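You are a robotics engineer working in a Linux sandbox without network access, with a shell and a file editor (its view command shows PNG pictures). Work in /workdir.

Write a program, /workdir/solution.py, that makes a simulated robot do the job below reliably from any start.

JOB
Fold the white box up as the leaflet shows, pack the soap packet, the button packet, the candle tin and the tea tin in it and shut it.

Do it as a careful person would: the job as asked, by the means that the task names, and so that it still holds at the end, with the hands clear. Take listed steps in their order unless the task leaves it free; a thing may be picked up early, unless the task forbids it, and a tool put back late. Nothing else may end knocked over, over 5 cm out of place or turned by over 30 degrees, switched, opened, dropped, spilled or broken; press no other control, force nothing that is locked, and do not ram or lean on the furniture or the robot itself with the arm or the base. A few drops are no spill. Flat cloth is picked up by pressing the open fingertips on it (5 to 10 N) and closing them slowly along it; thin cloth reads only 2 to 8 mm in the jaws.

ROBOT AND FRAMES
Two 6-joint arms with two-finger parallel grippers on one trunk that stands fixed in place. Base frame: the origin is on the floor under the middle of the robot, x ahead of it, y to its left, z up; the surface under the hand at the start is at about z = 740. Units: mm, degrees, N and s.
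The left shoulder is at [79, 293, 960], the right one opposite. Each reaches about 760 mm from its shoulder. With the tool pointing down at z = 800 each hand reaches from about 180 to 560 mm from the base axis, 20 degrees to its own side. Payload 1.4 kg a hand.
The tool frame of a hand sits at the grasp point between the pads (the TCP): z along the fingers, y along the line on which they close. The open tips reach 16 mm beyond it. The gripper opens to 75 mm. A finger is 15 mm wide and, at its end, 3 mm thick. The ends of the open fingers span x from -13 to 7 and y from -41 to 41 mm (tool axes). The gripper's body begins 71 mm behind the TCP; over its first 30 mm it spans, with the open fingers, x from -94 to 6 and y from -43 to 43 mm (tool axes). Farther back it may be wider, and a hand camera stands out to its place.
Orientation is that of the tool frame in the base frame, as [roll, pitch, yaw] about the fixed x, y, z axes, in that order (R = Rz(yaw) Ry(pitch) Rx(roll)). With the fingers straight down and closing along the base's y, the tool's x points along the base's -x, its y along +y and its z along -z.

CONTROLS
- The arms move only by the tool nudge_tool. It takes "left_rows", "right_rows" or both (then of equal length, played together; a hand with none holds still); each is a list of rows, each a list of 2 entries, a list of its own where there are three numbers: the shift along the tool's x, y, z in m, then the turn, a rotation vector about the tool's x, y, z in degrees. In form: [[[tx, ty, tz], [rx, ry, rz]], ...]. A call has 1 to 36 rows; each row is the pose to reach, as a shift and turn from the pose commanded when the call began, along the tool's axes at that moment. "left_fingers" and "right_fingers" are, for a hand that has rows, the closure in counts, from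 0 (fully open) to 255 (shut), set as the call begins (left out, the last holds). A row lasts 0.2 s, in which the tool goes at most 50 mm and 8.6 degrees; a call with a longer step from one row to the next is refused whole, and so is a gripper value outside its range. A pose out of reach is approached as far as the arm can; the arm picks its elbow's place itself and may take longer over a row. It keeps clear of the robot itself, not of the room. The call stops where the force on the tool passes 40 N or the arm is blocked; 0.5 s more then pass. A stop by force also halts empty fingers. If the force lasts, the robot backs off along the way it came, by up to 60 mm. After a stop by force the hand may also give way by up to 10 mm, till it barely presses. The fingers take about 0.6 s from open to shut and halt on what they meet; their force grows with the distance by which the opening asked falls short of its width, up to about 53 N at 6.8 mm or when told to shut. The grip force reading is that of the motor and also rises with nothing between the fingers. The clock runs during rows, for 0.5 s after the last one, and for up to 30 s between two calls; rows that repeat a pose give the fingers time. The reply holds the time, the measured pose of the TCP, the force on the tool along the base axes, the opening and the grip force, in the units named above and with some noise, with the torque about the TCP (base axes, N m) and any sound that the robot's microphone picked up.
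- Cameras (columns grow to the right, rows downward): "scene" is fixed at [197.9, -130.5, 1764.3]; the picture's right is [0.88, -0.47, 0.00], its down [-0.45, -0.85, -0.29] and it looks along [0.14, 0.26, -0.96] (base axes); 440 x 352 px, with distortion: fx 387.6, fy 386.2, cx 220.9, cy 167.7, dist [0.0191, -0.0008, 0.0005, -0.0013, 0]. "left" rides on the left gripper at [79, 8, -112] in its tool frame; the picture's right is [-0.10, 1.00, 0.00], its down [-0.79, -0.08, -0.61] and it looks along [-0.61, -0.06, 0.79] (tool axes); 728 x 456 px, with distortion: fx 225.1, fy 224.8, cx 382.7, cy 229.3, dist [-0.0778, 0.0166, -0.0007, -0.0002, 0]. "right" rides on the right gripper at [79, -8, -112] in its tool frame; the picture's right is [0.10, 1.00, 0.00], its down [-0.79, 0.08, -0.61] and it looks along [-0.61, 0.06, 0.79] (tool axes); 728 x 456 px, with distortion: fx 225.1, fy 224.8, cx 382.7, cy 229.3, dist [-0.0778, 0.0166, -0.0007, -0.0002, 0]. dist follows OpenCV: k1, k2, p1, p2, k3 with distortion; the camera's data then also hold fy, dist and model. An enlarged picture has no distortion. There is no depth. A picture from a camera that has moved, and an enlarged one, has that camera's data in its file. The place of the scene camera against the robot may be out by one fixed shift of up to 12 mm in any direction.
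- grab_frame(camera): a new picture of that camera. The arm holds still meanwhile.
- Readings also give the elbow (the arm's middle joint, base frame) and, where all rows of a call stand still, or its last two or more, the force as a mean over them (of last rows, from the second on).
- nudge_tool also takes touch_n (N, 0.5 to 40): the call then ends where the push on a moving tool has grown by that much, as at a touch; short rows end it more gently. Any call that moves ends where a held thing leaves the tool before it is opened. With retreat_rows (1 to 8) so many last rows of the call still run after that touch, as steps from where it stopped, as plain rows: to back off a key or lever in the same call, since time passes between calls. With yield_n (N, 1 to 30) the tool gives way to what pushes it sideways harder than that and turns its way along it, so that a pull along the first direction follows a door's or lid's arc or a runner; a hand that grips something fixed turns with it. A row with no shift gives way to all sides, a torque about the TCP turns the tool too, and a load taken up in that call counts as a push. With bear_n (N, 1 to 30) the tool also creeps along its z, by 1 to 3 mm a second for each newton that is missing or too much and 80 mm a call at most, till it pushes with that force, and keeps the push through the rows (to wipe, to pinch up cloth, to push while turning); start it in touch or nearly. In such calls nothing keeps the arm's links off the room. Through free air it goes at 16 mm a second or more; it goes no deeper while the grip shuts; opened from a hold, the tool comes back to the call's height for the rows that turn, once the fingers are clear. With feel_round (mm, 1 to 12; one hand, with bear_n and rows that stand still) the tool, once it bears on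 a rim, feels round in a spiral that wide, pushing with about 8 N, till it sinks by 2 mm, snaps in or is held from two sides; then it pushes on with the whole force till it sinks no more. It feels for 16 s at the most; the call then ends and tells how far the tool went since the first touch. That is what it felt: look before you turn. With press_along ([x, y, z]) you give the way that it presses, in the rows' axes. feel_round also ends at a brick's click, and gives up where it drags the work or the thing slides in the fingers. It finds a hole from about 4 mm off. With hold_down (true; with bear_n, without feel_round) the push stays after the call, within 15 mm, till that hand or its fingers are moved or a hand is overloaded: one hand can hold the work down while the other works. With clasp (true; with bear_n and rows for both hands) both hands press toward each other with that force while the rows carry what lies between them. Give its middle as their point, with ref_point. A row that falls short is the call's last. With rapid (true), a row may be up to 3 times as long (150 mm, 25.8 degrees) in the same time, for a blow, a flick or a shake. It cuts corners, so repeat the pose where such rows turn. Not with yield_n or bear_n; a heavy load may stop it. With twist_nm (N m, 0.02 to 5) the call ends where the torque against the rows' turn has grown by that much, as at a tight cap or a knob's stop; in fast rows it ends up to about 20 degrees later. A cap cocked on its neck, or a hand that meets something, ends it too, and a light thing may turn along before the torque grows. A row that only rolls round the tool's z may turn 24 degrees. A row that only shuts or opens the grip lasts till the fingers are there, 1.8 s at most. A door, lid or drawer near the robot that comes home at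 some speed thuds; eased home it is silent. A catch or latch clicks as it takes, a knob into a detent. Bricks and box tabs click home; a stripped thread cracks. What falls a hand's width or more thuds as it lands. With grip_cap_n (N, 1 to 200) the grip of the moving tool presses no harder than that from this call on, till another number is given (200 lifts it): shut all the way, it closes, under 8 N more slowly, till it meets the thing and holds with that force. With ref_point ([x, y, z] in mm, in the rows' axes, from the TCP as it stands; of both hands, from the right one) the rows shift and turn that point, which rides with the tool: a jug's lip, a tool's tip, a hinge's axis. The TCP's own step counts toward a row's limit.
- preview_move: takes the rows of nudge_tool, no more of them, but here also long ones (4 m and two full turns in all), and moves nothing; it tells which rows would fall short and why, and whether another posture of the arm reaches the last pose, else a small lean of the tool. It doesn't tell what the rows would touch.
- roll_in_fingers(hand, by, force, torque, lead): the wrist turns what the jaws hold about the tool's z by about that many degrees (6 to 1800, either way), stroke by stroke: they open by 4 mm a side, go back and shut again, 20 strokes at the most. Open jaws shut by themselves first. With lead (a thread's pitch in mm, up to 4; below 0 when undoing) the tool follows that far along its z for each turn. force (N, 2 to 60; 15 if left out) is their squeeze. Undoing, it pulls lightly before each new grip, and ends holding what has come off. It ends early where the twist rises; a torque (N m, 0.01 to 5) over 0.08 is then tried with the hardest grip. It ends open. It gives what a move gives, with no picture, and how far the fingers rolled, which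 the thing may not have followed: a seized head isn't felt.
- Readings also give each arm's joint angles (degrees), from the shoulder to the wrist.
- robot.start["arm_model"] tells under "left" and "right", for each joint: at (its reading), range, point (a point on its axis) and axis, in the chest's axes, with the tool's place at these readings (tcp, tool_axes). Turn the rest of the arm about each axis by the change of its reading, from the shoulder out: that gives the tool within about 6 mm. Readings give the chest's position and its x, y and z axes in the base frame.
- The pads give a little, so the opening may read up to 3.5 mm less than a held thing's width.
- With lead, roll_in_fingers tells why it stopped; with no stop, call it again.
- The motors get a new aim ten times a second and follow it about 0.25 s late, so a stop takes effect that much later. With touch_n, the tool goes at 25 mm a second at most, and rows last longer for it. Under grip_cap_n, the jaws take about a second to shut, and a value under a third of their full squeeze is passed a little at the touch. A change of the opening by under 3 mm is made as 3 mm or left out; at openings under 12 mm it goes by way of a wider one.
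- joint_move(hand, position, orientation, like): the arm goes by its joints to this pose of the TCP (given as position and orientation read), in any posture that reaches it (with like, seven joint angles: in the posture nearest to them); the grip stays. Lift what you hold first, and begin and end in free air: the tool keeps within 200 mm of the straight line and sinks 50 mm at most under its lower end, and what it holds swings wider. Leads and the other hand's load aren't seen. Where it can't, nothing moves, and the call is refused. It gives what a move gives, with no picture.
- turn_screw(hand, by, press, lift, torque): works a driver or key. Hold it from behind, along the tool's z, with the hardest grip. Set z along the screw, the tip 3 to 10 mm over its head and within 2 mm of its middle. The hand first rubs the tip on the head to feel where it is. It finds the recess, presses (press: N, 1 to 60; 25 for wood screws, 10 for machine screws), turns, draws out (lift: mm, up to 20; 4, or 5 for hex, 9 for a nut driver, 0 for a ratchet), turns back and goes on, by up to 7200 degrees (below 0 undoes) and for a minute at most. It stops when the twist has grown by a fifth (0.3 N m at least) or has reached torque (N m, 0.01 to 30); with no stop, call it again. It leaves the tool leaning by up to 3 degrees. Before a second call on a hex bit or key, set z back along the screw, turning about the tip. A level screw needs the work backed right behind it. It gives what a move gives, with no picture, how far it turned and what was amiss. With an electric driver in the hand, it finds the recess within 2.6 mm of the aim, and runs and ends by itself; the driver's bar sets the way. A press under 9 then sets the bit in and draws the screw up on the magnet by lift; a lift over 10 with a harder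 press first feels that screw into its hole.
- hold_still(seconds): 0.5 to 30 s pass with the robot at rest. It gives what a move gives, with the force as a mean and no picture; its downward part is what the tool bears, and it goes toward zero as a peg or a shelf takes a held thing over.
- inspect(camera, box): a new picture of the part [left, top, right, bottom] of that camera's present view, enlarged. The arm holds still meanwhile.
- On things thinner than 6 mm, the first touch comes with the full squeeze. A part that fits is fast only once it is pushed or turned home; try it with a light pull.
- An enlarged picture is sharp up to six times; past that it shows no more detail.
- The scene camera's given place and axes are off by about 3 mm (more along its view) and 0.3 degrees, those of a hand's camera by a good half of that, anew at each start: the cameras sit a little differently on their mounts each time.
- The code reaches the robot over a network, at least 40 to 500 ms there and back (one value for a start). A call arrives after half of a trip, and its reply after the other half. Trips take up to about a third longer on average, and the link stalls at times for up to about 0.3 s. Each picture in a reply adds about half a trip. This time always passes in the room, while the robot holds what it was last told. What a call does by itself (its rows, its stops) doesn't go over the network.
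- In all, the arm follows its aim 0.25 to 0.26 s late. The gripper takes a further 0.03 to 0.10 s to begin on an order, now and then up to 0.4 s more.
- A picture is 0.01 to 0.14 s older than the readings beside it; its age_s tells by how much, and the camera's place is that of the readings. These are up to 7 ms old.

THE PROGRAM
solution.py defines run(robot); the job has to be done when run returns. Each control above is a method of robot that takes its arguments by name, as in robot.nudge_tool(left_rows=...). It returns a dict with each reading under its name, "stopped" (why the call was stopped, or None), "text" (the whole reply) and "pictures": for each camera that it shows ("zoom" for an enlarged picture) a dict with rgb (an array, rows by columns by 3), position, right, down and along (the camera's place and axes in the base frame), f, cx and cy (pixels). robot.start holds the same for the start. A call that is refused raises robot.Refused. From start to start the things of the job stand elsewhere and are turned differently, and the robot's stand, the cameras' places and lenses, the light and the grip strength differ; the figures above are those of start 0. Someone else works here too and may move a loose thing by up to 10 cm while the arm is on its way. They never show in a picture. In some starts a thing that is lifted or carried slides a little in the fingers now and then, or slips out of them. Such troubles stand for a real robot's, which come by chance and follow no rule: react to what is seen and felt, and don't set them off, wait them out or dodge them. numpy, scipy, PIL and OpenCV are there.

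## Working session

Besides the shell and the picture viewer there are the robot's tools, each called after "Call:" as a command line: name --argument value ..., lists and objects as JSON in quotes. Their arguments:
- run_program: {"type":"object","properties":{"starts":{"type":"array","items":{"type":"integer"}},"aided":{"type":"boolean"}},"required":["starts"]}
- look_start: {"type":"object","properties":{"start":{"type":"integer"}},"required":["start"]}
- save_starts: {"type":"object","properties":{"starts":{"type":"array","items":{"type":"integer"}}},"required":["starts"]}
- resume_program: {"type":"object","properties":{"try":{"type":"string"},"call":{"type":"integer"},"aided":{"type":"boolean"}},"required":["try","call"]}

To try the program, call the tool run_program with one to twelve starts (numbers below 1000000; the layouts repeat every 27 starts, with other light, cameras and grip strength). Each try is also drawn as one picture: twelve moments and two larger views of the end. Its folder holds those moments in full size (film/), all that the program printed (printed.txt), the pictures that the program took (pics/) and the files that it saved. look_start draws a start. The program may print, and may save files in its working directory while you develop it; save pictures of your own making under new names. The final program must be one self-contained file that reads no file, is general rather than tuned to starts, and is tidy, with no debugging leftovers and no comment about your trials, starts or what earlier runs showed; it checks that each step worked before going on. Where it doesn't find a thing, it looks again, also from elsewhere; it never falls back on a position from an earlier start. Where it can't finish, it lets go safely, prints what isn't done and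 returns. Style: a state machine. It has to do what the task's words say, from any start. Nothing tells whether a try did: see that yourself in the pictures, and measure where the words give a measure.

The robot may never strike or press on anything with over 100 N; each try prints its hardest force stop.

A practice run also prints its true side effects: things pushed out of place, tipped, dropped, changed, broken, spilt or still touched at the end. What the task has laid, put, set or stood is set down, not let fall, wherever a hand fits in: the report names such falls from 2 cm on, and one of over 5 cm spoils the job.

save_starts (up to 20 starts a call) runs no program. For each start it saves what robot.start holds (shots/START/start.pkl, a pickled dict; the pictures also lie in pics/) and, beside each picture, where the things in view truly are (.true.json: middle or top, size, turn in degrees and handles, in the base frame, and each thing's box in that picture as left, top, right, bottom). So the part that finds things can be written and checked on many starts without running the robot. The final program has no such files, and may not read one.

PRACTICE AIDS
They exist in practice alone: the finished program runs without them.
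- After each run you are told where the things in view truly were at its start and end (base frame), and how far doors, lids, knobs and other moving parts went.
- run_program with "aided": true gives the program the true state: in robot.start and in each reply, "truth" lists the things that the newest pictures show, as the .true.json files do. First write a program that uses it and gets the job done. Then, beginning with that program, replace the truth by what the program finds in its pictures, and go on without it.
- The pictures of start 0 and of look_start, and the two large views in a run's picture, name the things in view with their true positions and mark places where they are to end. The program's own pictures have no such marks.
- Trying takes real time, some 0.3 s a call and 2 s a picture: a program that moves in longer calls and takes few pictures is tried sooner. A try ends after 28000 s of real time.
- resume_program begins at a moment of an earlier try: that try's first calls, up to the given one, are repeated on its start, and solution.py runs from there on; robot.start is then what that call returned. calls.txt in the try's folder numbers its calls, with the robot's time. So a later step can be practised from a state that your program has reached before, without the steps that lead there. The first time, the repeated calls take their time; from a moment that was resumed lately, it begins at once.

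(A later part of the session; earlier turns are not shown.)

```bash
cd /workdir; cat src/track.py; cat src/scene.py
```

```text
# ---------------------------------------------------------------- following the box

ANCESTORS = np.array([[crease in lineage(name) for crease in CREASES] for name in PANELS])


class Tracker:
    """Fits the box, the arms' errors and the cameras' mounts to pictures, and keeps how sure each of them is.

    The state's parts: the box's shift and turn, its creases, and each arm's joint offsets, camera mount and base.
    """
    PLACE, FOLDS = slice(0, 6), slice(6, 20)
    JOINTS = {'left': slice(20, 26), 'right': slice(26, 32)}
    MOUNT = {'left': slice(32, 38), 'right': slice(38, 44)}
    BASE = {'left': slice(44, 50), 'right': slice(50, 56)}
    SIZE = 56
    PLAY = np.array([0.05, 0.05, 0.05, 0.1, 0.1, 0.1])    # degrees of backlash, anew in every picture

    def __init__(self, rig):
        self.rig, self.box, self.tints = rig, None, {}      # tints: the table's colour in each camera
        self.mounts = {hand: np.eye(4) for hand in HANDS}
        mount, joints, base = [1.3, 1.3, 1.3, 0.15, 0.15, 0.15], [1, 1, 1.5, 2.5, 2.5, 2.5], [8, 4, 3, 0.6, 0.8, 0.01]
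        self.spread = np.diag(np.r_[40, 40, 0.3, 0.01, 0.01, 10, np.full(len(CREASES), 0.01), joints, joints,
                                    mount, mount, base, base] ** 2)
        self.fixed = set()                                  # creases that are locked in place

    def doubt(self, shift, spin, folds):
        """The box may have slid or turned, and its creases may have moved, by about so much."""
        self.spread[[0, 1, 5], [0, 1, 5]] += np.array([shift, shift, spin]) ** 2
        for name, degrees in folds.items():
            k = self.FOLDS.start + CREASES.index(name)
            self.spread[k, k] += degrees ** 2

    def fix(self, angles):
        """Some creases are locked at these angles from now on."""
        self.box, self.fixed = self.box.folded(angles), self.fixed | set(angles)
        for name in angles:
            k = self.FOLDS.start + CREASES.index(name)
            self.spread[k, :] = self.spread[:, k] = 0.0
            self.spread[k, k] = 0.5

    def view(self, hand, picture):
        """The picture that a hand's camera has just taken, with the arms masked out."""
        view, own = View(picture), self.rig.arms[hand]
        view.hand, view.q, view.on_hand = hand, own.q + own.slack, inverse(own.reading) @ view.told
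        self.seat(view)
        view.hide(own.place, gripper_parts(own.gap), 2.5)
        other = self.rig.arms[OTHER[hand]]
        view.hide(other.place, gripper_parts(other.gap) + bracket_parts(), 5.0)
        joints = other.true_chain(other.q)[1]
        for a, b in ((1, 2), (2, 3), (3, 4)):
            for p in np.linspace(joints[a], joints[b], 6):
                view.hide(pose(p), [42.0 * CUBE], 0.0)
        return view

    def seat(self, view, play=0.0):
        """Give a view its camera's true pose."""
        tool, view.joints, view.axes = self.rig.arms[view.hand].true_chain(view.q + play)
        view.place = tool @ view.on_hand @ self.mounts[view.hand]

    def save(self):
        return self.box, self.spread.copy(), dict(self.mounts), [(arm.offsets, arm.base) for arm in self.rig.arms.values()]

    def restore(self, saved):
        self.box, self.spread, self.mounts = saved[0], saved[1].copy(), dict(saved[2])
        for arm, errors in zip(self.rig.arms.values(), saved[3]):
            arm.offsets, arm.base = errors

    def step(self, d):
        angles = {name: self.box.angles[name] + change for name, change in zip(CREASES, d[self.FOLDS])}
        self.box = Box(moved(self.box.place, d[self.PLACE]), angles)
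        for hand, arm in self.rig.arms.items():
            arm.offsets = arm.offsets + d[self.JOINTS[hand]]
            shift, spin = d[self.BASE[hand]].reshape(2, 3)
            arm.base = pose(shift) @ about(arm.points[0], spin) @ arm.base
            self.mounts[hand] = self.mounts[hand] @ moved(np.eye(4), d[self.MOUNT[hand]])

    def slopes(self, edges):
        """The edges' errors, and how they change with the state and with the joints' play."""
        view = edges.view
        points, errors, gradient = edges.errors(self.box)

        def turning(centres, axes):
            return np.radians(np.einsum('nki,ki->nk', np.cross(points[:, None] - centres, gradient[:, None]), axes))

        J = np.zeros((len(errors), self.SIZE))
        J[:, self.PLACE] = np.c_[gradient, turning(self.box.place[None, :3, 3], np.eye(3))]
        frames = self.box.frames()
        centres = np.array([apply(frames[name], [*PANELS[name][1], CARD / 2]) for name in CREASES])
        axes = np.array([frames[name][:3, :3] @ PANELS[name][2] for name in CREASES])
        J[:, self.FOLDS] = turning(centres, axes) * ANCESTORS[EDGE_INDEX[edges.index[edges.found]]]
        J[:, self.MOUNT[view.hand]] = -np.c_[gradient @ view.place[:3, :3], turning(view.eye[None], view.place[:3, :3].T)]
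        J[:, self.JOINTS[view.hand]] = play = -turning(view.joints, view.axes)
        J[:, self.BASE[view.hand]] = -np.c_[gradient, turning(view.joints[:1], np.eye(3))]
        return errors, J, play

    def fit(self, views, reaches, apparent=None):
        """Bring the state to what the views show. Gives the share of the expected edges that were found in place.

        apparent: the box as each view seems to show it, where that is far from what the state would have it show.
        """
        size = self.SIZE + 6 * len(views)
        prior = np.diag(np.r_[np.zeros(self.SIZE), np.tile(self.PLAY ** -2, len(views))])
        prior[:self.SIZE, :self.SIZE] = np.linalg.inv(self.spread)
        total = np.zeros(size)
        plays = total[self.SIZE:].reshape(-1, 6)
        for view in views:
            self.seat(view)
        for reach in reaches:
            matches = [Edges(box, view).match(reach) for view, box in zip(views, apparent or [self.box] * len(views))]
            for scale in [40.0, 20.0, 10.0] * bool(apparent) + [0.3 * reach] * 3:
                H, g, fitting = prior.copy(), prior @ total, 0
                for k, edges in enumerate(matches):
                    errors, J, play = self.slopes(edges)
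                    J = np.c_[J, np.zeros((len(J), 6 * k)), play, np.zeros((len(J), 6 * (len(views) - k - 1)))]
                    weight = 1 / (1 + (errors / scale) ** 2) ** 2 / (0.2 + 0.3 * reach) ** 2
                    H += J.T @ (J * weight[:, None])
                    g += J.T @ (weight * errors)
                    fitting += (np.abs(errors) < 1.3).sum()
                d = -np.linalg.solve(H, g)
                total += d
                self.step(d)
                for view, play in zip(views, plays):
                    self.seat(view, play)
            apparent = None
        self.spread = np.linalg.inv(H)[:self.SIZE, :self.SIZE]
        return fitting / max(sum(edges.expected.sum() for edges in matches), 40)

    def search_place(self, views, steps, step, without):
        """Try the box at so many steps (mm) to each side, and turned a little, and keep the best place."""
        shifts = step * np.arange(-steps, steps + 1)
        spins = 0.45 * step * np.arange(-(steps // 2), steps // 2 + 1)
        middle = self.box.point(50, 0)
        motions = np.array([pose([x, y, 0]) @ spun for spun in [about(middle, spin * Z) for spin in spins]
                            for x in shifts for y in shifts])
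        scores = sum(Edges(self.box, view, without).scores(motions, 0.55 * step, 3) for view in views)
        self.box = Box(motions[np.argmax(scores)] @ self.box.place, self.box.angles)

    def search_folds(self, views, choice, without):
        """Try each set of angles, and keep the best; among equals, the nearest to the present one."""
        def merit(angles):
            box, change = self.box.folded(angles), sum(abs(angle - self.box.angles[name]) for name, angle in angles.items())
            cover = sum(view.cover(box, without, -np.diff(self.tints[view.hand])) for view in views)
            edges = sum(Edges(box, view, without).scores(np.eye(4)[None], 1.2)[0] for view in views if len(choice) < 80)
            return 0.015 * cover + edges - 0.01 * change

        self.box = self.box.folded(max(choice, key=merit))

    def follow(self, views, choices, far=False):
        """Find the box again after it was handled. Each of the choices lists the angles that some creases may have."""
        def beyond(names):
            return [panel for panel in PANELS if set(lineage(panel)) & names]

        for view in views:
            self.seat(view)
        names = [{name for angles in choice for name in angles} for choice in choices]
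        handled = left = set().union(*names)
        if far:
            self.search_place(views, 14, 8.0, beyond(left))
        self.search_place(views, 7, 3.0, beyond(left))
        for choice, settled in zip(choices, names):
            left = left - settled
            self.search_folds(views, choice, beyond(left))
        loose = {name for name, angle in self.box.angles.items() if name in handled or abs(angle) > 3} - self.fixed
        self.doubt(15.0, 6.0, {name: 3.0 if name in loose else 0.2 for name in CREASES})
        return self.fit(views, (5, 3, 2))


def span(ranges, step=3.0):
    """All sets of angles within the given ranges of some creases."""
    return [dict(zip(ranges, angles)) for angles in product(*(np.arange(low, high + 1, step) for low, high in ranges.values()))]


# ---------------------------------------------------------------- looking and getting about

def sight(distance):
    """The point of the tool that lies so far along the part of its camera's view that the fingers leave free."""
    return np.array([79 - 0.25 * distance, 0, -112 + 0.968 * distance])


class Scene:
    """What is known of the box, the things and the table; the looks that keep it up to date; and ways through the air."""

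    # place over the table, lean and yaw of the left hand, in which it looks at the flat blank to learn its arm's errors
    SURVEY = [((390, 110, 150), (0, 10), 0), ((340, 130, 70), (-10, 35), -45), ((500, 90, 70), (-25, 25), 20),
              ((470, 120, 110), (0, 15), -60), ((340, 80, 60), (-25, 20), 10), ((410, 100, 60), (10, 20), -10)]
    LOOKS = [(305, 20, 0.66), (350, 10, 0.6), (325, 34, 0.5)]       # distance, outward lean, share of edges that must fit

    def __init__(self, rig):
        self.rig, self.arms, self.tracker = rig, rig.arms, Tracker(rig)
        self.things, self.table = things_to_pack(), None
        self.views = [self.tracker.view(hand, rig.robot.start['pictures'][hand]) for hand in HANDS]
        self.choices = []                           # what the creases may have done since the last look

    @property
    def box(self):
        return self.tracker.box

    def obstacles(self, without):
        """Points on everything that a hand must not run into."""
        points = [self.box.edges()] if self.box else [np.zeros((1, 3))]
        if self.table:
            points.append(MAP[::2, ::2][self.table.taken[::2, ::2]] + 45 * Z)
        for thing in self.things:
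            if thing is not without and thing.place is not None:
                points.append(MAP[paint(np.zeros(MAP.shape[:2], np.uint8), thing.corners()) > 0] + thing.size[2] * Z)
        return np.concatenate(points)

    def rise(self, T, gap, points, beside, below):
        """How far a hand has to rise from a pose to stay clear of the points, by so much beside and below it."""
        parts = gripper_parts(gap) + bracket_parts() + [np.array([[-32, -gap / 2, 0], [32, gap / 2, 16]])] * (below > 0)
        low, high = np.array([(part.min(0), part.max(0)) for part in parts]).transpose(1, 0, 2)
        low, high = low - [beside, beside, np.inf], high + [beside, beside, below]
        points = points[np.linalg.norm(points - T[:3, 3], axis=1) < 260]
        for height in range(0, 200, 8):
            local = apply(inverse(raised(T, height)), points)[:, None]
            if not ((local > low) & (local < high)).all(2).any():
                break
        return height

    def fly(self, goals, without=None, **options):
        """Move hands to their goals, over whatever lies on the way."""
        points, paths = self.obstacles(without), {}
        for hand, goal in goals.items():
            arm, d = self.arms[hand], difference(goal, self.arms[hand].aim)
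            steps = int(max(np.linalg.norm(d[:3]) / 28, np.linalg.norm(d[3:]) / 7)) + 1
            way = [blend(arm.aim, goal, k / steps) for k in range(steps + 1)]
            gap = max(arm.gap, options.get('gaps', {}).get(hand, 0))
            heights = np.pad([self.rise(T, gap, points, 14, 22) for T in way], 1)
            paths[hand] = [raised(T, heights[k:k + 3].max()) for k, T in enumerate(way)] + way[-1:]
        self.rig.move(paths, **options)

    def park(self, *hands):
        self.fly({hand: tool((320, SIDE[hand] * 290, TABLE + 160), (0, SIDE[hand] * 10)) for hand in hands})

    def watch(self, targets, distance, outward, yaw=0.0):
        """Let each of some hands take a picture of its target."""
        def viewpoints(hand):
            for lean, nearer in product(range(0, -50, -8), (0, 30)):
                yield tool(targets[hand], (lean, SIDE[hand] * outward), SIDE[hand] * yaw, sight(distance - nearer))

        self.fly({hand: first(T for T in viewpoints(hand) if self.arms[hand].reaches([T])) for hand in targets}, dwell=1)
        self.views = [self.tracker.view(hand, self.rig.picture(hand)) for hand in targets]
        return self.views

    def notice(self, views):
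        """Note where the views show the things that are still to be packed; gives those that they show."""
        shown = []
        for thing in self.things:
            sightings = [] if thing.packed else list(filter(None, (thing.seek(view, self.tracker.tints[view.hand]) for view in views)))
            if sightings:
                _, thing.place, thing.yaw = min(sightings, key=lambda sighting: sighting[0])
                shown.append(thing)
        return shown

    def survey(self):
        """Find the flat blank, learn the arms' errors from its edges, and map the table."""
        tracker, views, prior = self.tracker, list(self.views), self.tracker.save()
        tracker.tints = {view.hand: table_tint(view) for view in views}
        apparent = find_blank(views)
        tracker.box = apparent[0]
        if tracker.fit(views, (12, 7, 4, 3, 2), apparent) < 0.5:
            tracker.restore(prior)
            self.watch({hand: np.array([400, SIDE[hand] * 60, TABLE]) for hand in HANDS}, 340, 15)
            raise Failure('the flat box is not in sight')
        middle = self.box.point(56, 0)
        offset = np.array([np.clip(middle[0] - 423, -60, 10), np.clip(middle[1], -70, 70), TABLE])
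        for p, (forward, outward), yaw in self.SURVEY:
            self.fly({hand: tool(offset + np.multiply(p, [1, s, 1]), (forward, s * outward), s * yaw) for hand, s in SIDE.items()},
                     dwell=1)
            views += [tracker.view(hand, self.rig.picture(hand)) for hand in HANDS]
            tracker.fit(views[-2:], (16, 10, 6, 4, 3, 2))
        views += self.watch({hand: np.array([400, SIDE[hand] * 330, TABLE]) for hand in HANDS}, 340, -10, 30)
        tracker.spread = prior[1].copy()
        if tracker.fit(views, (3, 2, 2)) < 0.6:
            tracker.restore(prior)
            raise Failure('the pictures of the flat box do not agree')
        self.table = Table(views, self.tracker.tints, self.box, self.notice(views))

    def look(self, u=20.0):
        """Look at the box, about the point u of its middle line, and bring its model up to date."""
        known, higher = self.tracker.save(), max(self.box.edges()[:, 2].max() - TABLE - 100, 0)
        for distance, outward, enough in self.LOOKS:
            target = self.box.point(u, 0)
            views = self.watch({hand: target + SIDE[hand] * 50 * Y for hand in HANDS}, distance + higher, outward)
            for far in (False, True):
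                if self.tracker.follow(views, self.choices, far) > enough:
                    self.choices = []
                    self.notice(views)
                    return
                self.tracker.restore(known)
        raise Failure('the box is not as expected')

    def locate(self, thing):
        """Look at a thing from close by, and search the table for it if it is not where it was."""
        places = [np.array([x, y, TABLE]) for x, y in product((270, 420, 570), (-380, -200, 0, 200, 380))]
        if thing.place is not None:
            places = [thing.place] + sorted(places, key=lambda p: np.linalg.norm(p - thing.place))
        for place in places:
            hand = 'left' if place[1] > 0 else 'right'
            self.park(OTHER[hand])
            if thing in self.notice(self.watch({hand: place}, 260 if place is places[0] else 320, 0)):
                if np.linalg.norm(thing.place - place) < 60 or thing in self.notice(self.watch({hand: thing.place}, 260, 0)):
                    return
        raise Failure(f'the {thing.name} is not in sight')


# ---------------------------------------------------------------- carrying things

class Porter:
    """Picks the things up and sets them down."""

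    OPENING, HEIGHT = 70.0, 6.0         # of the fingers before they grip, and of their ends over the thing's foot

    def __init__(self, scene):
        self.scene, self.rig, self.arms = scene, scene.rig, scene.arms
        self.load = None                # the hand that holds a thing, the thing, and the hand's pose in the thing's frame

    def grips(self, thing, hand, upright):
        """Poses of a hand, in the thing's frame, in which it can take the thing where it lies; the best come first."""
        arm, points = self.arms[hand], self.scene.obstacles(thing)
        way = thing.place - arm.points[1]
        natural = np.degrees(np.arctan2(way[1], way[0])) / 2 - thing.yaw
        turns = range(0, 360, 20) if thing.is_round else (0, 180) if upright else (0, 180, 90, 270)
        for lean, yaw in sorted(product((0,) if upright else (0, -12, -24, -34, 12, 24), turns), key=lambda option: (
                2 * abs(option[0]) + abs(wrap(option[1] - natural)) / 3 + 100 * (not thing.is_round and option[1] % 180 > 0))):
            grip = pose(np.zeros(3), turn(yaw * Z)) @ tool(self.HEIGHT * Z, (lean, 0))
            T = thing.frame @ grip
            if arm.reaches([raised(T, 60), T]) and not self.scene.rise(T, self.OPENING, points, 3, 0):
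                yield grip

    def pick(self, thing, hand, grip):
        """Take a thing, once the camera has shown it between the fingers."""
        scene, arm, T = self.scene, self.arms[hand], thing.frame @ grip
        width = abs(grip[:2, 1]) @ thing.size[:2] if not thing.is_round else thing.size[0]
        scene.fly({hand: raised(T, 34)}, thing, gaps={hand: 75 if width > 50 else self.OPENING}, grip_cap_n=200, dwell=1)
        for height in (34, 0):
            place, yaw = thing.place, thing.yaw
            if thing not in scene.notice([scene.tracker.view(hand, self.rig.picture(hand))]):
                raise Failure(f'the {thing.name} is no longer under the hand')
            turned = 0.0 if thing.is_round else wrap(2 * (thing.yaw - yaw)) / 2
            thing.yaw = yaw + turned
            if np.linalg.norm(thing.place - place) > (14 if height else 7) or abs(turned) > 15:
                raise Failure(f'the {thing.name} has moved')
            T = thing.frame @ grip
            trailing = np.clip(arm.aim - arm.place, -6, 6)[:3, 3] * [1, 1, 0]
            self.rig.move({hand: [pose(trailing) @ raised(T, w) for w in (height, 0)]}, speed=50, dwell=1)
        grip = inverse(thing.frame) @ arm.place
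        if abs(self.rig.grip(hand, 0, 12) - width + 1.5) > 4.5:
            raise Failure(f'the {thing.name} is not well between the fingers')
        self.load = hand, thing, pose(-(apply(grip, TIP) @ grip[:3, 1]) * grip[:3, 1]) @ grip

    def put(self, frame):
        """Carry the load to a place, and set it down."""
        hand, thing, grip = self.load
        arm, T = self.arms[hand], frame @ grip
        gap, start = arm.gap, raised(arm.aim, 32)
        self.rig.move({hand: start}, speed=80)
        self.scene.fly({hand: raised(T, 32)}, thing, speed=120, dwell=1)
        trailing = np.clip(arm.aim - arm.place, -6, 6)[:3, 3] * [1, 1, 0]
        if abs(arm.gap - gap) > 4:
            raise Failure(f'the {thing.name} has slipped')
        self.rig.move({hand: [pose(trailing) @ raised(T, w) for w in (28, 8)]}, speed=60)
        self.rig.move({hand: pose(trailing) @ T}, speed=25, dwell=2, pushes={hand: (-2.0 * Z, TIP)})
        if (arm.place - T)[2, 3] > 7:
            raise Failure(f'the {thing.name} does not come down')
        self.load, thing.place, thing.yaw = None, frame[:3, 3], turn_of(frame)[2]
        self.rig.move({hand: pose(trailing) @ T})
        self.rig.grip(hand, gap + 8)
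        self.rig.move({hand: raised(arm.aim, 60)}, speed=80)

    def give_back(self):
        """Set a load down where it was taken, unless it has left the fingers."""
        if self.load:
            hand, thing, _ = self.load
            try:
                if self.arms[hand].gap > 30:
                    self.put(thing.frame)
            finally:
                self.load = None

    def free_places(self, thing, busy):
        """Places for a thing, the best first: out of the way of the work and of all else, in easy reach, and near."""
        table, cells = self.scene.table, busy | self.scene.table.taken | ~self.scene.table.seen
        for other in self.scene.things:
            if other is not thing and other.place is not None:
                cells = cells | (np.linalg.norm(MAP - other.place, axis=-1) < 42)
        easy = (np.hypot(MAP[..., 0] - 60, np.abs(MAP[..., 1]) - 300) < 445) & (np.abs(MAP[..., 1]) < 470)
        easy &= (MAP[..., 0] > max(table.front + 50, 265)) & (MAP[..., 1] * thing.place[1] >= 0)
        merit = np.minimum(distance_to(cells), 58) - 0.04 * np.linalg.norm(MAP - thing.place, axis=-1)
        return MAP[easy][np.argsort(-merit[easy])[:40:4]]

    def put_aside(self, thing, busy):
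        """Move a thing to a free place."""
        self.scene.locate(thing)
        hand = 'left' if thing.place[1] > 0 else 'right'
        options = ((grip, pose(place, turn(yaw * Z))) for grip in self.grips(thing, hand, False)
                   for place in self.free_places(thing, busy) for yaw in self.yaws(thing, grip))
        grip, frame = first((grip, frame) for grip, frame in options
                            if self.arms[hand].reaches([raised(frame @ grip, 60), frame @ grip]))
        self.pick(thing, hand, grip)
        self.put(frame)

    @staticmethod
    def yaws(thing, grip):
        """Yaws of a thing that leave its long side along x, or a round one in the hand that closes along y."""
        held = np.degrees(np.arctan2(-grip[0, 1], grip[1, 1]))
        return [-held] if thing.is_round else sorted((0, 180), key=lambda yaw: abs(wrap(yaw + held)))
```

```bash
cd /workdir; cat src/arm.py; cat src/model.py; cat src/devrig.py src/devrun.py
```

```text
# ---------------------------------------------------------------- the arms

TIP = np.array([1.5, 0.0, 16.0])        # between the fingers' ends


class Failure(Exception):
    """Something went wrong that another try may mend."""


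class Exhausted(Failure):
    """Something was tried as often as makes sense."""


def first(options):
    """The first of the ways that are within reach."""
    for option in options:
        return option
    raise Failure('that is out of reach')


class Arm(Kinematics):
    """One arm: what it reads, what it was told, and where its hand truly is."""

    BACKLASH = np.array([0.11, 0.0, 0.0, 0.05, 0.05, 0.03])
    STIFFNESS = np.radians([72.0, 72.0, 72.0, 10.5, 10.5, 7.0])     # N m for a degree

    def __init__(self, start, hand):
        super().__init__(start, hand)
        self.hand = hand
        self.offsets = np.zeros(6)          # degrees between the motors' readings and the links
        self.base = np.eye(4)               # how the arm's base stands against its model
        self.slack = np.zeros(6)            # where each link lies in its backlash
        self.take(start)
        self.told, self.told_q, self.home = self.reading, self.q, self.q
        self.strain = np.zeros(6)           # degrees of the command that only serve to push

    def take(self, reply):
        angles = reply[self.hand + '_orientation']
        self.reading = pose(reply[self.hand + '_position'], Rotation.from_euler('xyz', angles, degrees=True).as_matrix())
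        self.q = self.solve(self.reading, np.array(reply[self.hand + '_joint angles'])[self.used])[0]
        self.joint_angles = list(reply[self.hand + '_joint angles'])
        self.gap = reply[self.hand + '_finger_gap']

    def sag(self, q):
        """Degrees that the joints give under the hand's weight."""
        T, points, axes = self.chain(q)
        lever = (apply(T, [-44, 0, -95]) - points) / 1000
        return np.einsum('ni,ni->n', axes, np.cross(lever, -10.0 * Z)) * [0, 0, 0.1, 0.45, 0.35, 0]

    def true_chain(self, q):
        """Like chain, for the motors' angles q, with all that is known of the arm's errors."""
        T, points, axes = self.chain(q + self.offsets + self.sag(q))
        return self.base @ T, apply(self.base, points), axes @ self.base[:3, :3].T

    @property
    def place(self):
        """Where the hand truly is."""
        return self.true_chain(self.q + self.slack)[0]

    @property
    def aim(self):
        """Where the hand would truly be if it had followed its command."""
        return self.true_chain(self.told_q - self.strain)[0]

    def strain_for(self, q, force, tip):
        """How far the command must lie beyond q for a point of the tool to push with a force."""
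        T, points, axes = self.true_chain(q)
        return np.einsum('ni,ni->n', axes, np.cross((apply(T, tip) - points) / 1000, force)) / self.STIFFNESS

    def push(self, tip=TIP):
        """The force with which a point of the tool pushes, from how far the joints lag behind their command."""
        slopes = np.array([self.strain_for(self.q, axis, tip) for axis in np.eye(3)]).T
        return np.linalg.lstsq(slopes, self.told_q - self.q, rcond=None)[0]

    def motors_for(self, goal, near):
        """The motors' angles that truly put the hand at goal, and the room left to the joints' ends."""
        links, room = self.solve(inverse(self.base) @ goal, near + self.offsets)
        q = links - self.offsets - self.sag(links)
        return q, min((q - self.low).min(), (self.high - q).min()) if room > -90 else room

    def clearance(self, q):
        """How far (mm) the hand and the wrist stay off the robot's own body."""
        T, points, _ = self.chain(q)
        parts = [(apply(T, [79, 0, -112]), 42), (apply(T, [-94, 0, -70]), 50), (T[:3, 3], 30), (points[4], 68), (points[3], 85)]
        return min(np.hypot(max(p[0] - 150, 0), max(p[2] - 840, 0)) - size for p, size in parts)

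    def reaches(self, path):
        """Whether the hand gets to each of these poses with room to spare."""
        q = self.home
        for goal in path:
            q, room = self.motors_for(goal, q)
            if room < 7 or self.clearance(q) < 5 or self.motors_for(pose(0.025 * (goal[:3, 3] - self.points[1])) @ goal, q)[1] < 0:
                return False
        return True

    def played(self, rows):
        """The arm has been told these motor angles."""
        for q, self.strain in rows:
            self.slack = np.clip(self.slack - 0.3 * (q + self.strain - self.told_q), -self.BACKLASH, self.BACKLASH)
            self.told_q = q + self.strain
        self.told = self.chain(self.told_q)[0]


class Rig:
    """Both arms. Paths are true poses of the hands in the base frame."""

    def __init__(self, robot):
        self.robot = robot
        self.arms = {hand: Arm(robot.start, hand) for hand in HANDS}
        self.heard = ''

    def call(self, control, **arguments):
        try:
            reply = getattr(self.robot, control)(**arguments)
        except self.robot.Refused as refusal:
            raise Failure(f'{control} was refused: {refusal}')
        self.heard += reply.get('heard') or ''
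        if control not in ('preview_move', 'grab_frame'):
            for arm in self.arms.values():
                arm.take(reply)
        return reply

    def plan(self, paths, speed, spin, pushes):
        """Motor angles and strain for each row along the paths, which are played side by side, leg for leg."""
        legs = max(len(path) for path in paths.values())
        paths = {hand: [self.arms[hand].aim] + path + path[-1:] * (legs - len(path)) for hand, path in paths.items()}
        strains = {}
        for hand, path in paths.items():
            arm, (forces, tip) = self.arms[hand], pushes.get(hand, (np.zeros(3), TIP))
            q, strains[hand] = arm.told_q - arm.strain, [arm.strain]
            for goal, force in zip(path[1:], np.broadcast_to(forces, (legs, 3))):
                q = arm.motors_for(goal, q)[0] if force.any() else q
                strains[hand].append(arm.strain_for(q, force, tip))
        clock = [0.0]
        for leg in range(legs):
            time = 0.01
            for hand, path in paths.items():
                d, more = difference(path[leg + 1], path[leg]), np.abs(strains[hand][leg + 1] - strains[hand][leg]).max()
                time = max(time, np.linalg.norm(d[:3]) / speed + more / 25.0, np.linalg.norm(d[3:]) / spin + more / 10.0)
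            clock.append(clock[-1] + time / 0.2)
            if clock[-1] - clock[-2] > 0.7:
                clock[-1] = np.ceil(clock[-1])
        rows = {hand: [(self.arms[hand].told_q - self.arms[hand].strain, None)] for hand in paths}
        for t in np.minimum(np.arange(1, np.ceil(clock[-1]) + 1), clock[-1]):
            leg = min(np.searchsorted(clock, t) - 1, legs - 1)
            part = (t - clock[leg]) / (clock[leg + 1] - clock[leg])
            for hand, path in paths.items():
                goal = blend(path[leg], path[leg + 1], part)
                q, room = self.arms[hand].motors_for(goal, rows[hand][-1][0])
                if room < 1.5:
                    raise Failure(f'the {hand} hand cannot reach {goal[:3, 3].round()}')
                rows[hand].append((q, (1 - part) * strains[hand][leg] + part * strains[hand][leg + 1]))
        return {hand: qs[1:] for hand, qs in rows.items()}

    def move(self, paths, speed=150.0, spin=38.0, gaps=None, dwell=0, pushes=None, **options):
        """Move the hands through their poses, at so many mm and degrees a second.

        gaps: the openings (mm) to set at the beginning. dwell: rows to stand still at the end.
        pushes: for a hand, the force to push with (or one for each pose) and the point of the tool that pushes.
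        """
        paths = {hand: path if isinstance(path, list) else [path] for hand, path in paths.items()}
        for hand, gap in (gaps or {}).items():
            paths.setdefault(hand, [self.arms[hand].aim])
            options[hand + '_fingers'] = int(round(np.clip(255 * (1 - gap / 75), 0, 255)))
        rows = {hand: qs + qs[-1:] * dwell for hand, qs in self.plan(paths, speed, spin, pushes or {}).items()}
        for begin in range(0, len(next(iter(rows.values()))), 36):
            part = {}
            for hand, qs in rows.items():
                arm = self.arms[hand]
                steps = [inverse(arm.told) @ arm.chain(q + strain)[0] for q, strain in qs[begin:begin + 36]]
                part[hand + '_rows'] = [[(T[:3, 3] / 1000).tolist(), turn_of(T).tolist()] for T in steps]
            preview = self.call('preview_move', **part)['text']
            if 'fall short' in preview:
                raise Failure(preview)
            stopped = self.call('nudge_tool', **part, **options)['stopped']
            if stopped:
                for arm in self.arms.values():
                    arm.played([(arm.q, np.zeros(6))])
                raise Failure(stopped)
            for hand, qs in rows.items():
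                self.arms[hand].played(qs[begin:begin + 36])

    def grip(self, hand, gap, force=200.0):
        """Set the fingers of a hand that stands free, and give the opening that they come to."""
        self.move({}, gaps={hand: gap}, dwell=3 if force > 15 else 7, grip_cap_n=force)
        return self.arms[hand].gap

    def wait(self, seconds):
        self.call('hold_still', seconds=seconds)

    def picture(self, hand):
        return self.call('grab_frame', camera=hand)['pictures'][hand]

    def settle(self):
        """After a stop the commanded poses are only roughly known: command, in free air, those that are read."""
        for hand, arm in self.arms.items():
            T, q = arm.reading, arm.q
            angles = Rotation.from_matrix(T[:3, :3]).as_euler('xyz', degrees=True)
            self.call('joint_move', hand=hand, position=T[:3, 3].tolist(), orientation=angles.tolist(), like=arm.joint_angles)
            arm.played([(q, np.zeros(6))])


# ---------------------------------------------------------------- the box
# Box frame: origin under the middle of the floor, u toward the lid, v to the left, w up.

CARD = 2.8


def _both(half):
    return half + [(u, -v) for u, v in reversed(half)]


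def _panels():
    """name: (parent, point on the crease, its axis, outline on the flat blank)."""
    panels = {
        'floor': (None, (0, 0), Z, _both([(69, 96.5), (-69.2, 96.5)])),
        'front': ('floor', (-69.2, 0), Y, _both([(-69.2, 97), (-75, 98.4), (-116.2, 98.4)])),
        'rim': ('front', (-116.2, 0), Y, _both([(-116.2, 94.4), (-123, 94)])),
        'inner': ('rim', (-123, 0), Y, _both([(-123, 94), (-168.7, 91), (-168.7, 69.5), (-171.6, 67.5),
                                              (-171.6, 37.5), (-168.7, 35.5)])),
        'back': ('floor', (69, 0), -Y, _both([(116.2, 97), (69, 97)])),
        'lid': ('back', (116.2, 0), -Y, _both([(244.3, 93.3), (116.2, 93.3)])),
        'flap': ('lid', (244.3, 0), -Y, _both([(284.1, 75.9), (244.3, 87.6)])),
    }
    for hand in HANDS:
        s = SIDE[hand]
        for name, parent, point, axis, outline in (
                ('side', 'floor', (0, 96.5), s * X, [(66.2, 96.5), (66.2, 143.8), (-66.2, 143.8), (-66.2, 96.5)]),
                ('front ear', hand + ' side', (-65.7, 120), Y,
                 [(-66.2, 100), (-66.2, 142.1), (-105.9, 142.1), (-126.1, 132.1), (-126.1, 100)]),
                ('back ear', hand + ' side', (65.7, 120), -Y,
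                 [(120.9, 100), (120.9, 132.1), (100.9, 142.1), (66.2, 142.1), (66.2, 100)]),
                ('wing', 'lid', (180, 92.2), s * X,
                 [(238.7, 93.3), (223.5, 131.4), (166.2, 131.4), (150.9, 124), (138.5, 116), (130.1, 108.4),
                  (124.7, 100.3), (123.1, 93.3)])):
            panels[hand + ' ' + name] = (parent, (point[0], s * point[1]), axis, [(u, s * v) for u, v in outline])
    return panels


PANELS = _panels()
CREASES = [name for name in PANELS if name != 'floor']
SLOTS = [[(-64.8, s * 35), (-60.3, s * 35), (-60.3, s * 71.7), (-64.8, s * 71.7)] for s in (1, -1)]


def lineage(name):
    """A panel and those that join it to the floor."""
    return [] if name == 'floor' else [name] + lineage(PANELS[name][0])


def _counterclockwise(outline):
    outline = np.array(outline, np.float32)
    return outline if cv2.contourArea(outline, True) > 0 else outline[::-1]


def _inside(outline, points):
    """Which of the points (n x 2) lie in the polygon."""
    a, b = outline[:, None], np.roll(outline, -1, 0)[:, None]
    x, y = points[:, 0], points[:, 1]
    crosses = (a[..., 1] > y) != (b[..., 1] > y)
    at = a[..., 0] + (y - a[..., 1]) * (b[..., 0] - a[..., 0]) / (b[..., 1] - a[..., 1] + 1e-9)
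    return (crosses & (x < at)).sum(0) % 2 == 1


OUTLINES = {name: _counterclockwise(panel[3]).astype(float) for name, panel in PANELS.items()}


def _edge_samples(spacing=4.0):
    """Points along the panels' edges: panel, place, outward normal, and the crease that the edge is (or '')."""
    rows = []
    loops = list(OUTLINES.items()) + [('floor', _counterclockwise(slot)[::-1].astype(float)) for slot in SLOTS]
    for name, outline in loops:
        for a, b in zip(outline, np.roll(outline, -1, 0)):
            length = np.linalg.norm(b - a)
            if length < 4.0:
                continue
            out = np.array([b[1] - a[1], a[0] - b[0]]) / length
            n = max(1, int(length / spacing))
            for t in (np.arange(n) + 0.5) / n:
                p = a + t * (b - a)
                joined = [other for other, o in OUTLINES.items() if other != name and _inside(o, (p + 0.6 * out)[None])[0]]
                crease = '' if not joined else joined[0] if PANELS[joined[0]][0] == name else name
                rows.append((name, p, out, crease))
    return [np.array(column) for column in zip(*rows)]


EDGE_PANEL, EDGE_POINT, EDGE_OUT, EDGE_CREASE = _edge_samples()
EDGE_INDEX = np.array([list(PANELS).index(name) for name in EDGE_PANEL])


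class Box:
    """Where the box stands and how far each crease is folded."""

    def __init__(self, place, angles=None):
        self.place = place
        self.angles = dict.fromkeys(CREASES, 0.0) | (angles or {})
        self._frames = None

    def folded(self, angles):
        return Box(self.place, self.angles | angles)

    def frames(self):
        """For each panel, the motion that takes its points on the flat blank to the room."""
        if self._frames is None:
            frames = self._frames = {'floor': self.place}
            for name in CREASES:
                parent, point, axis, _ = PANELS[name]
                frames[name] = frames[parent] @ about(np.array([*point, CARD / 2]), axis * self.angles[name])
        return self._frames

    def point(self, u, v, w=0.0, panel='floor'):
        return apply(self.frames()[panel], [u, v, w])

    def edges(self):
        """Points along the edges of all panels."""
        frames = np.array(list(self.frames().values()))[EDGE_INDEX]
        return np.einsum('nij,nj->ni', frames[:, :3, :3], np.c_[EDGE_POINT, np.full(len(frames), CARD / 2)]) + frames[:, :3, 3]

    def hits(self, origin, points):
        """For the rays from origin through points: the nearest panel's distance, with 1 at the points."""
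        nearest = np.full(len(points), np.inf)
        for name, frame in self.frames().items():
            back = inverse(frame)
            o, p = apply(back, origin), apply(back, points)
            t = (CARD / 2 - o[2]) / (p[:, 2] - o[2] + 1e-9)
            at = o[:2] + t[:, None] * (p[:, :2] - o[:2])
            hit = (t > 0) & _inside(OUTLINES[name], at)
            if name == 'floor':
                hit &= ~((np.abs(at[:, 0] + 62.5) < 2.3) & (np.abs(np.abs(at[:, 1]) - 53.3) < 18.4))
            nearest = np.where(hit, np.minimum(nearest, t), nearest)
        return nearest


# ---------------------------------------------------------------- the gripper

FINGER_SLICES = [(16, -4, 3), (-8, -27, 8), (-30, -47, 20), (-42, -63, 28), (-55, -94, 28), (-70, -94, 28)]


def gripper_parts(gap):
    """Convex parts of a hand (corners, tool frame)."""
    parts = []
    for s in (1, -1):
        rings = [[(x, s * (gap / 2 + y), z) for x in (7, back) for y in (0, thick)] for z, back, thick in FINGER_SLICES]
        parts += [np.array(a + b, float) for a, b in zip(rings, rings[1:])]
    for xs, ys, zs in (((-94, 8), (-46, 46), (-90, -60)), ((-82, -14), (-31, 31), (-150, -90))):
        parts.append(np.array([(x, y, z) for x in xs for y in ys for z in zs], float))
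    return parts


def bracket_parts():
    """The camera on its stalk, and the wrist's motors."""
    return [np.array([(x, y, z) for x in xs for y in ys for z in zs], float)
            for xs, ys, zs in (((-20, 75), (-13, 13), (-125, -113)), ((70, 102), (-20, 20), (-136, -104)),
                               ((-110, 22), (-66, 66), (-215, -135)))]


# ---------------------------------------------------------------- development helpers
import pickle, base64
np.set_printoptions(precision=1, suppress=True, linewidth=200)
SHORT = {'wall top': 'rim', 'inner wall': 'inner', 'front wall': 'front', 'back wall': 'back', 'lid flap': 'flap',
         'left lid wing': 'left wing', 'right lid wing': 'right wing'}
def true_angles(truth):
    return {SHORT.get(t['name'][10:], t['name'][10:]): t['now'] for t in truth if 'now' in t and t['name'].startswith('white box')}
def true_place(truth):
    b = [t for t in truth if t['name'] == 'white box']
    return b[0] if b else None
def abbr(n): return ''.join(w[0] for w in n.split()).upper() if ' ' in n else n
class Counting:
    def __init__(s, robot, n=0):
        s.robot, s.n, s.start, s.Refused, s.truth, s.last = robot, n, robot.start, robot.Refused, robot.start.get('truth'), None
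    def __getattr__(s, name):
        def call(**kw):
            s.n += 1
            r = getattr(s.robot, name)(**kw)
            if name != 'preview_move': s.truth = r.get('truth'); s.last = r
            return r
        return call

import io
class _P(pickle.Pickler):
    def persistent_id(self, o):
        return o.__name__ if isinstance(o, type) and globals().get(o.__name__) is o and o.__module__ in ('<run_path>', '__main__', 'builtins') and o.__name__[0].isupper() else None
class _U(pickle.Unpickler):
    def persistent_load(self, name): return globals()[name]
def dump(o, fn):
    with open(fn, 'wb') as f: _P(f, 2).dump(o)
def load(data): return _U(io.BytesIO(data)).load()
def _getstate(s):
    d = {k: v for k, v in s.__dict__.items() if k not in ('card', 'light', 'tint', 'warm', 'smoothed', 'rgb', 'hidden')}
    return d | {'png': cv2.imencode('.png', s.rgb)[1], 'hid': cv2.imencode('.png', s.hidden)[1]}
def _setstate(s, d):
    rgb = cv2.imdecode(d.pop('png'), 1); hid = cv2.imdecode(d.pop('hid'), 0)
    View.__init__(s, dict(rgb=rgb, right=X, down=Y, along=Z, position=X, f=1, cx=0, cy=0)); s.__dict__.update(d); s.hidden = hid
View.__getstate__, View.__setstate__ = _getstate, _setstate
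Rig.__getstate__ = lambda s: s.__dict__ | {'robot': None}

import time as _time, traceback, functools
DEV = dict(robot=None, job=None, said={}, depth=0)
def log(*a):
    with open('log.txt', 'a') as f: print(f"[{DEV['robot'].n}]", *a, file=f)
def truth_line():
    t = DEV['robot'].truth or []; b = true_place(t); out = ''
    if b: out += f"({b['centre'][0]:.0f},{b['centre'][1]:.0f},{b['yaw']+90:.0f}{',z%d t%d' % (b['centre'][2], b['tilt']) if b['tilt'] or b['centre'][2] > 742 else ''}) "
    old = DEV['said']; new = {k: v for k, v in true_angles(t).items() if abs(v - old.get(k, 0)) > 1.4}; old |= new
    return out + ' '.join(f'{abbr(k)}={v:.0f}' for k, v in sorted(new.items()))
def traced(cls, name, args=True):
    f = getattr(cls, name)
    @functools.wraps(f)
    def g(s, *a, **k):
        label = name + ' ' + ' '.join(getattr(x, 'name', x) for x in a if isinstance(x, (str, Thing)))
        DEV['depth'] += 1
        try: r = f(s, *a, **k)
        except Failure as e: log('  ' * DEV['depth'] + label, 'FAILED', str(e)[:150], truth_line()); raise
        finally: DEV['depth'] -= 1
        log('  ' * (DEV['depth'] + 1) + label, '' if r is None else np.round(r, 1), truth_line()); return r
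    setattr(cls, name, g)
for _n in 'drag shift pry swing fold fold_ear slip_under raise_front roll_inner_wall press_rim raise_lid bring_lid_over shut press_lid'.split(): traced(Hands, _n)
for _n in ('pick', 'put'): traced(Porter, _n)
traced(Scene, 'locate')
_move = Rig.move
def move(s, paths, *a, **k):
    try: _move(s, paths, *a, **k)
    finally:
        job = DEV['job']
        if job.box is not None and DEV['depth']:
            I = inverse(job.box.place); b = true_place(DEV['robot'].truth or []); t = true_angles(DEV['robot'].truth or [])
            old = DEV.setdefault('fine', {}); new = {n: v for n, v in t.items() if abs(v - old.get(n, 0)) > 0.9}; old |= new
            tips = {h: (k.get('pushes') or {}).get(h, (0, TIP))[1] for h in set(paths) | set(k.get('gaps') or {})}
            with open('fine.txt', 'a') as f:
                print(f"[{DEV['robot'].n}]", sys._getframe(1).f_code.co_name[:4], b and (round(b['centre'][0]), round(b['centre'][1]), round(b['yaw'] + 90)), *(f'{abbr(n)}={v:.0f}' for n, v in new.items()),
                      *(f"| {h[0]} {apply(I @ s.arms[h].place, tip)} F {I[:3, :3] @ s.arms[h].push(np.array(tip))} g{s.arms[h].gap:.0f}" for h, tip in tips.items()), (DEV['robot'].last or {}).get('heard') or '',
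                      *(f'!{h[0]}{n:.0f}' for h in HANDS for n in [np.linalg.norm((DEV['robot'].last or {}).get(h + '_wrist_force', 0))] if n > 28), file=f)
import sys
Rig.move = move
_follow = Tracker.follow
def follow(s, views, choices, far=False):
    R = DEV['robot']; dump((s, views, choices, far, DEV['truths']), f'look_{R.n}_{int(far)}.pkl')
    share = _follow(s, views, choices, far); t = {}; b = None
    for T in DEV['truths']: t |= true_angles(T or []); b = true_place(T or []) or b
    p = s.box.place; out = f'look{"F" * far} {share:.2f} ({p[0, 3]:.0f},{p[1, 3]:.0f},{turn_of(p)[2]:.0f}) '
    if b: out += f"err({p[0, 3] - b['centre'][0]:.0f},{p[1, 3] - b['centre'][1]:.0f},{wrap(turn_of(p)[2] - b['yaw'] - 90):.0f}) "
    names = {n for c in choices for a in c for n in a}
    log('    ' + out + ' '.join(f"{abbr(n)}={v:.0f}" + (f'/{t[n]:.0f}' if n in t else '') for n, v in s.box.angles.items()
                                if (n in names and len(names) < 5) or n in names and ' ' not in n or abs(v - t.get(n, v)) > 3.5))
    return share
Tracker.follow = follow
_picture = Rig.picture
def picture(s, hand):
    r = _picture(s, hand); DEV['truths'] = DEV.get('truths', [])[-1:] + [DEV['robot'].truth]; return r
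Rig.picture = picture
_Table = Table.__init__
def table(s, *a):
    dump(a, 'table.pkl'); _Table(s, *a); job = DEV['job']; b = true_place(DEV['robot'].truth or []); p = job.box.place
    log('table', s.front, s.back, 'box', p[:2, 3], turn_of(p)[2].round(1), b and (b['centre'][:2], b['yaw'] + 90), [t.place is not None and t.place[:2].round().tolist() for t in job.scene.things],
        [(a.offsets, a.base[:3, 3]) for a in job.rig.arms.values()])
Table.__init__ = table
class Halt(Exception): pass
def staged(name):
    f = getattr(Job, name)
    def g(s):
        views, s.scene.views = s.scene.views, s.scene.views if name == 'survey' else []
        dump((DEV['robot'].n, s), f"mark_{DEV['robot'].n}.pkl"); s.scene.views = views
        log(name.upper(), 't', round((DEV['robot'].last or {}).get('time_s', 0)))
        if name == UNTIL or sum(s.troubles.values()) > DEV['troubles'] + TROUBLES: raise Halt
        try: return f(s)
        except Failure as e: log('FAILURE', str(e)[:200]); raise
    setattr(Job, name, g)
for _n in Job.STEPS: staged(_n)
def run(robot):
    robot = DEV['robot'] = Counting(robot)
    if BLOB: robot.n, job = load(base64.b64decode(BLOB)); job.rig.robot = robot
    else: job = Job(robot)
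    DEV['job'], DEV['troubles'] = job, sum(job.troubles.values())
    try: job.run()
    except Halt: print('halted at', job.state)
    except Exception: print(traceback.format_exc()[-900:])
_notice = Scene.notice
def notice(s, views):
    if len(views) == 1: dump((views, s.things, s.tracker.tints, DEV['robot'].truth), f"seek_{DEV['robot'].n}.pkl")
    return _notice(s, views)
Scene.notice = notice
```

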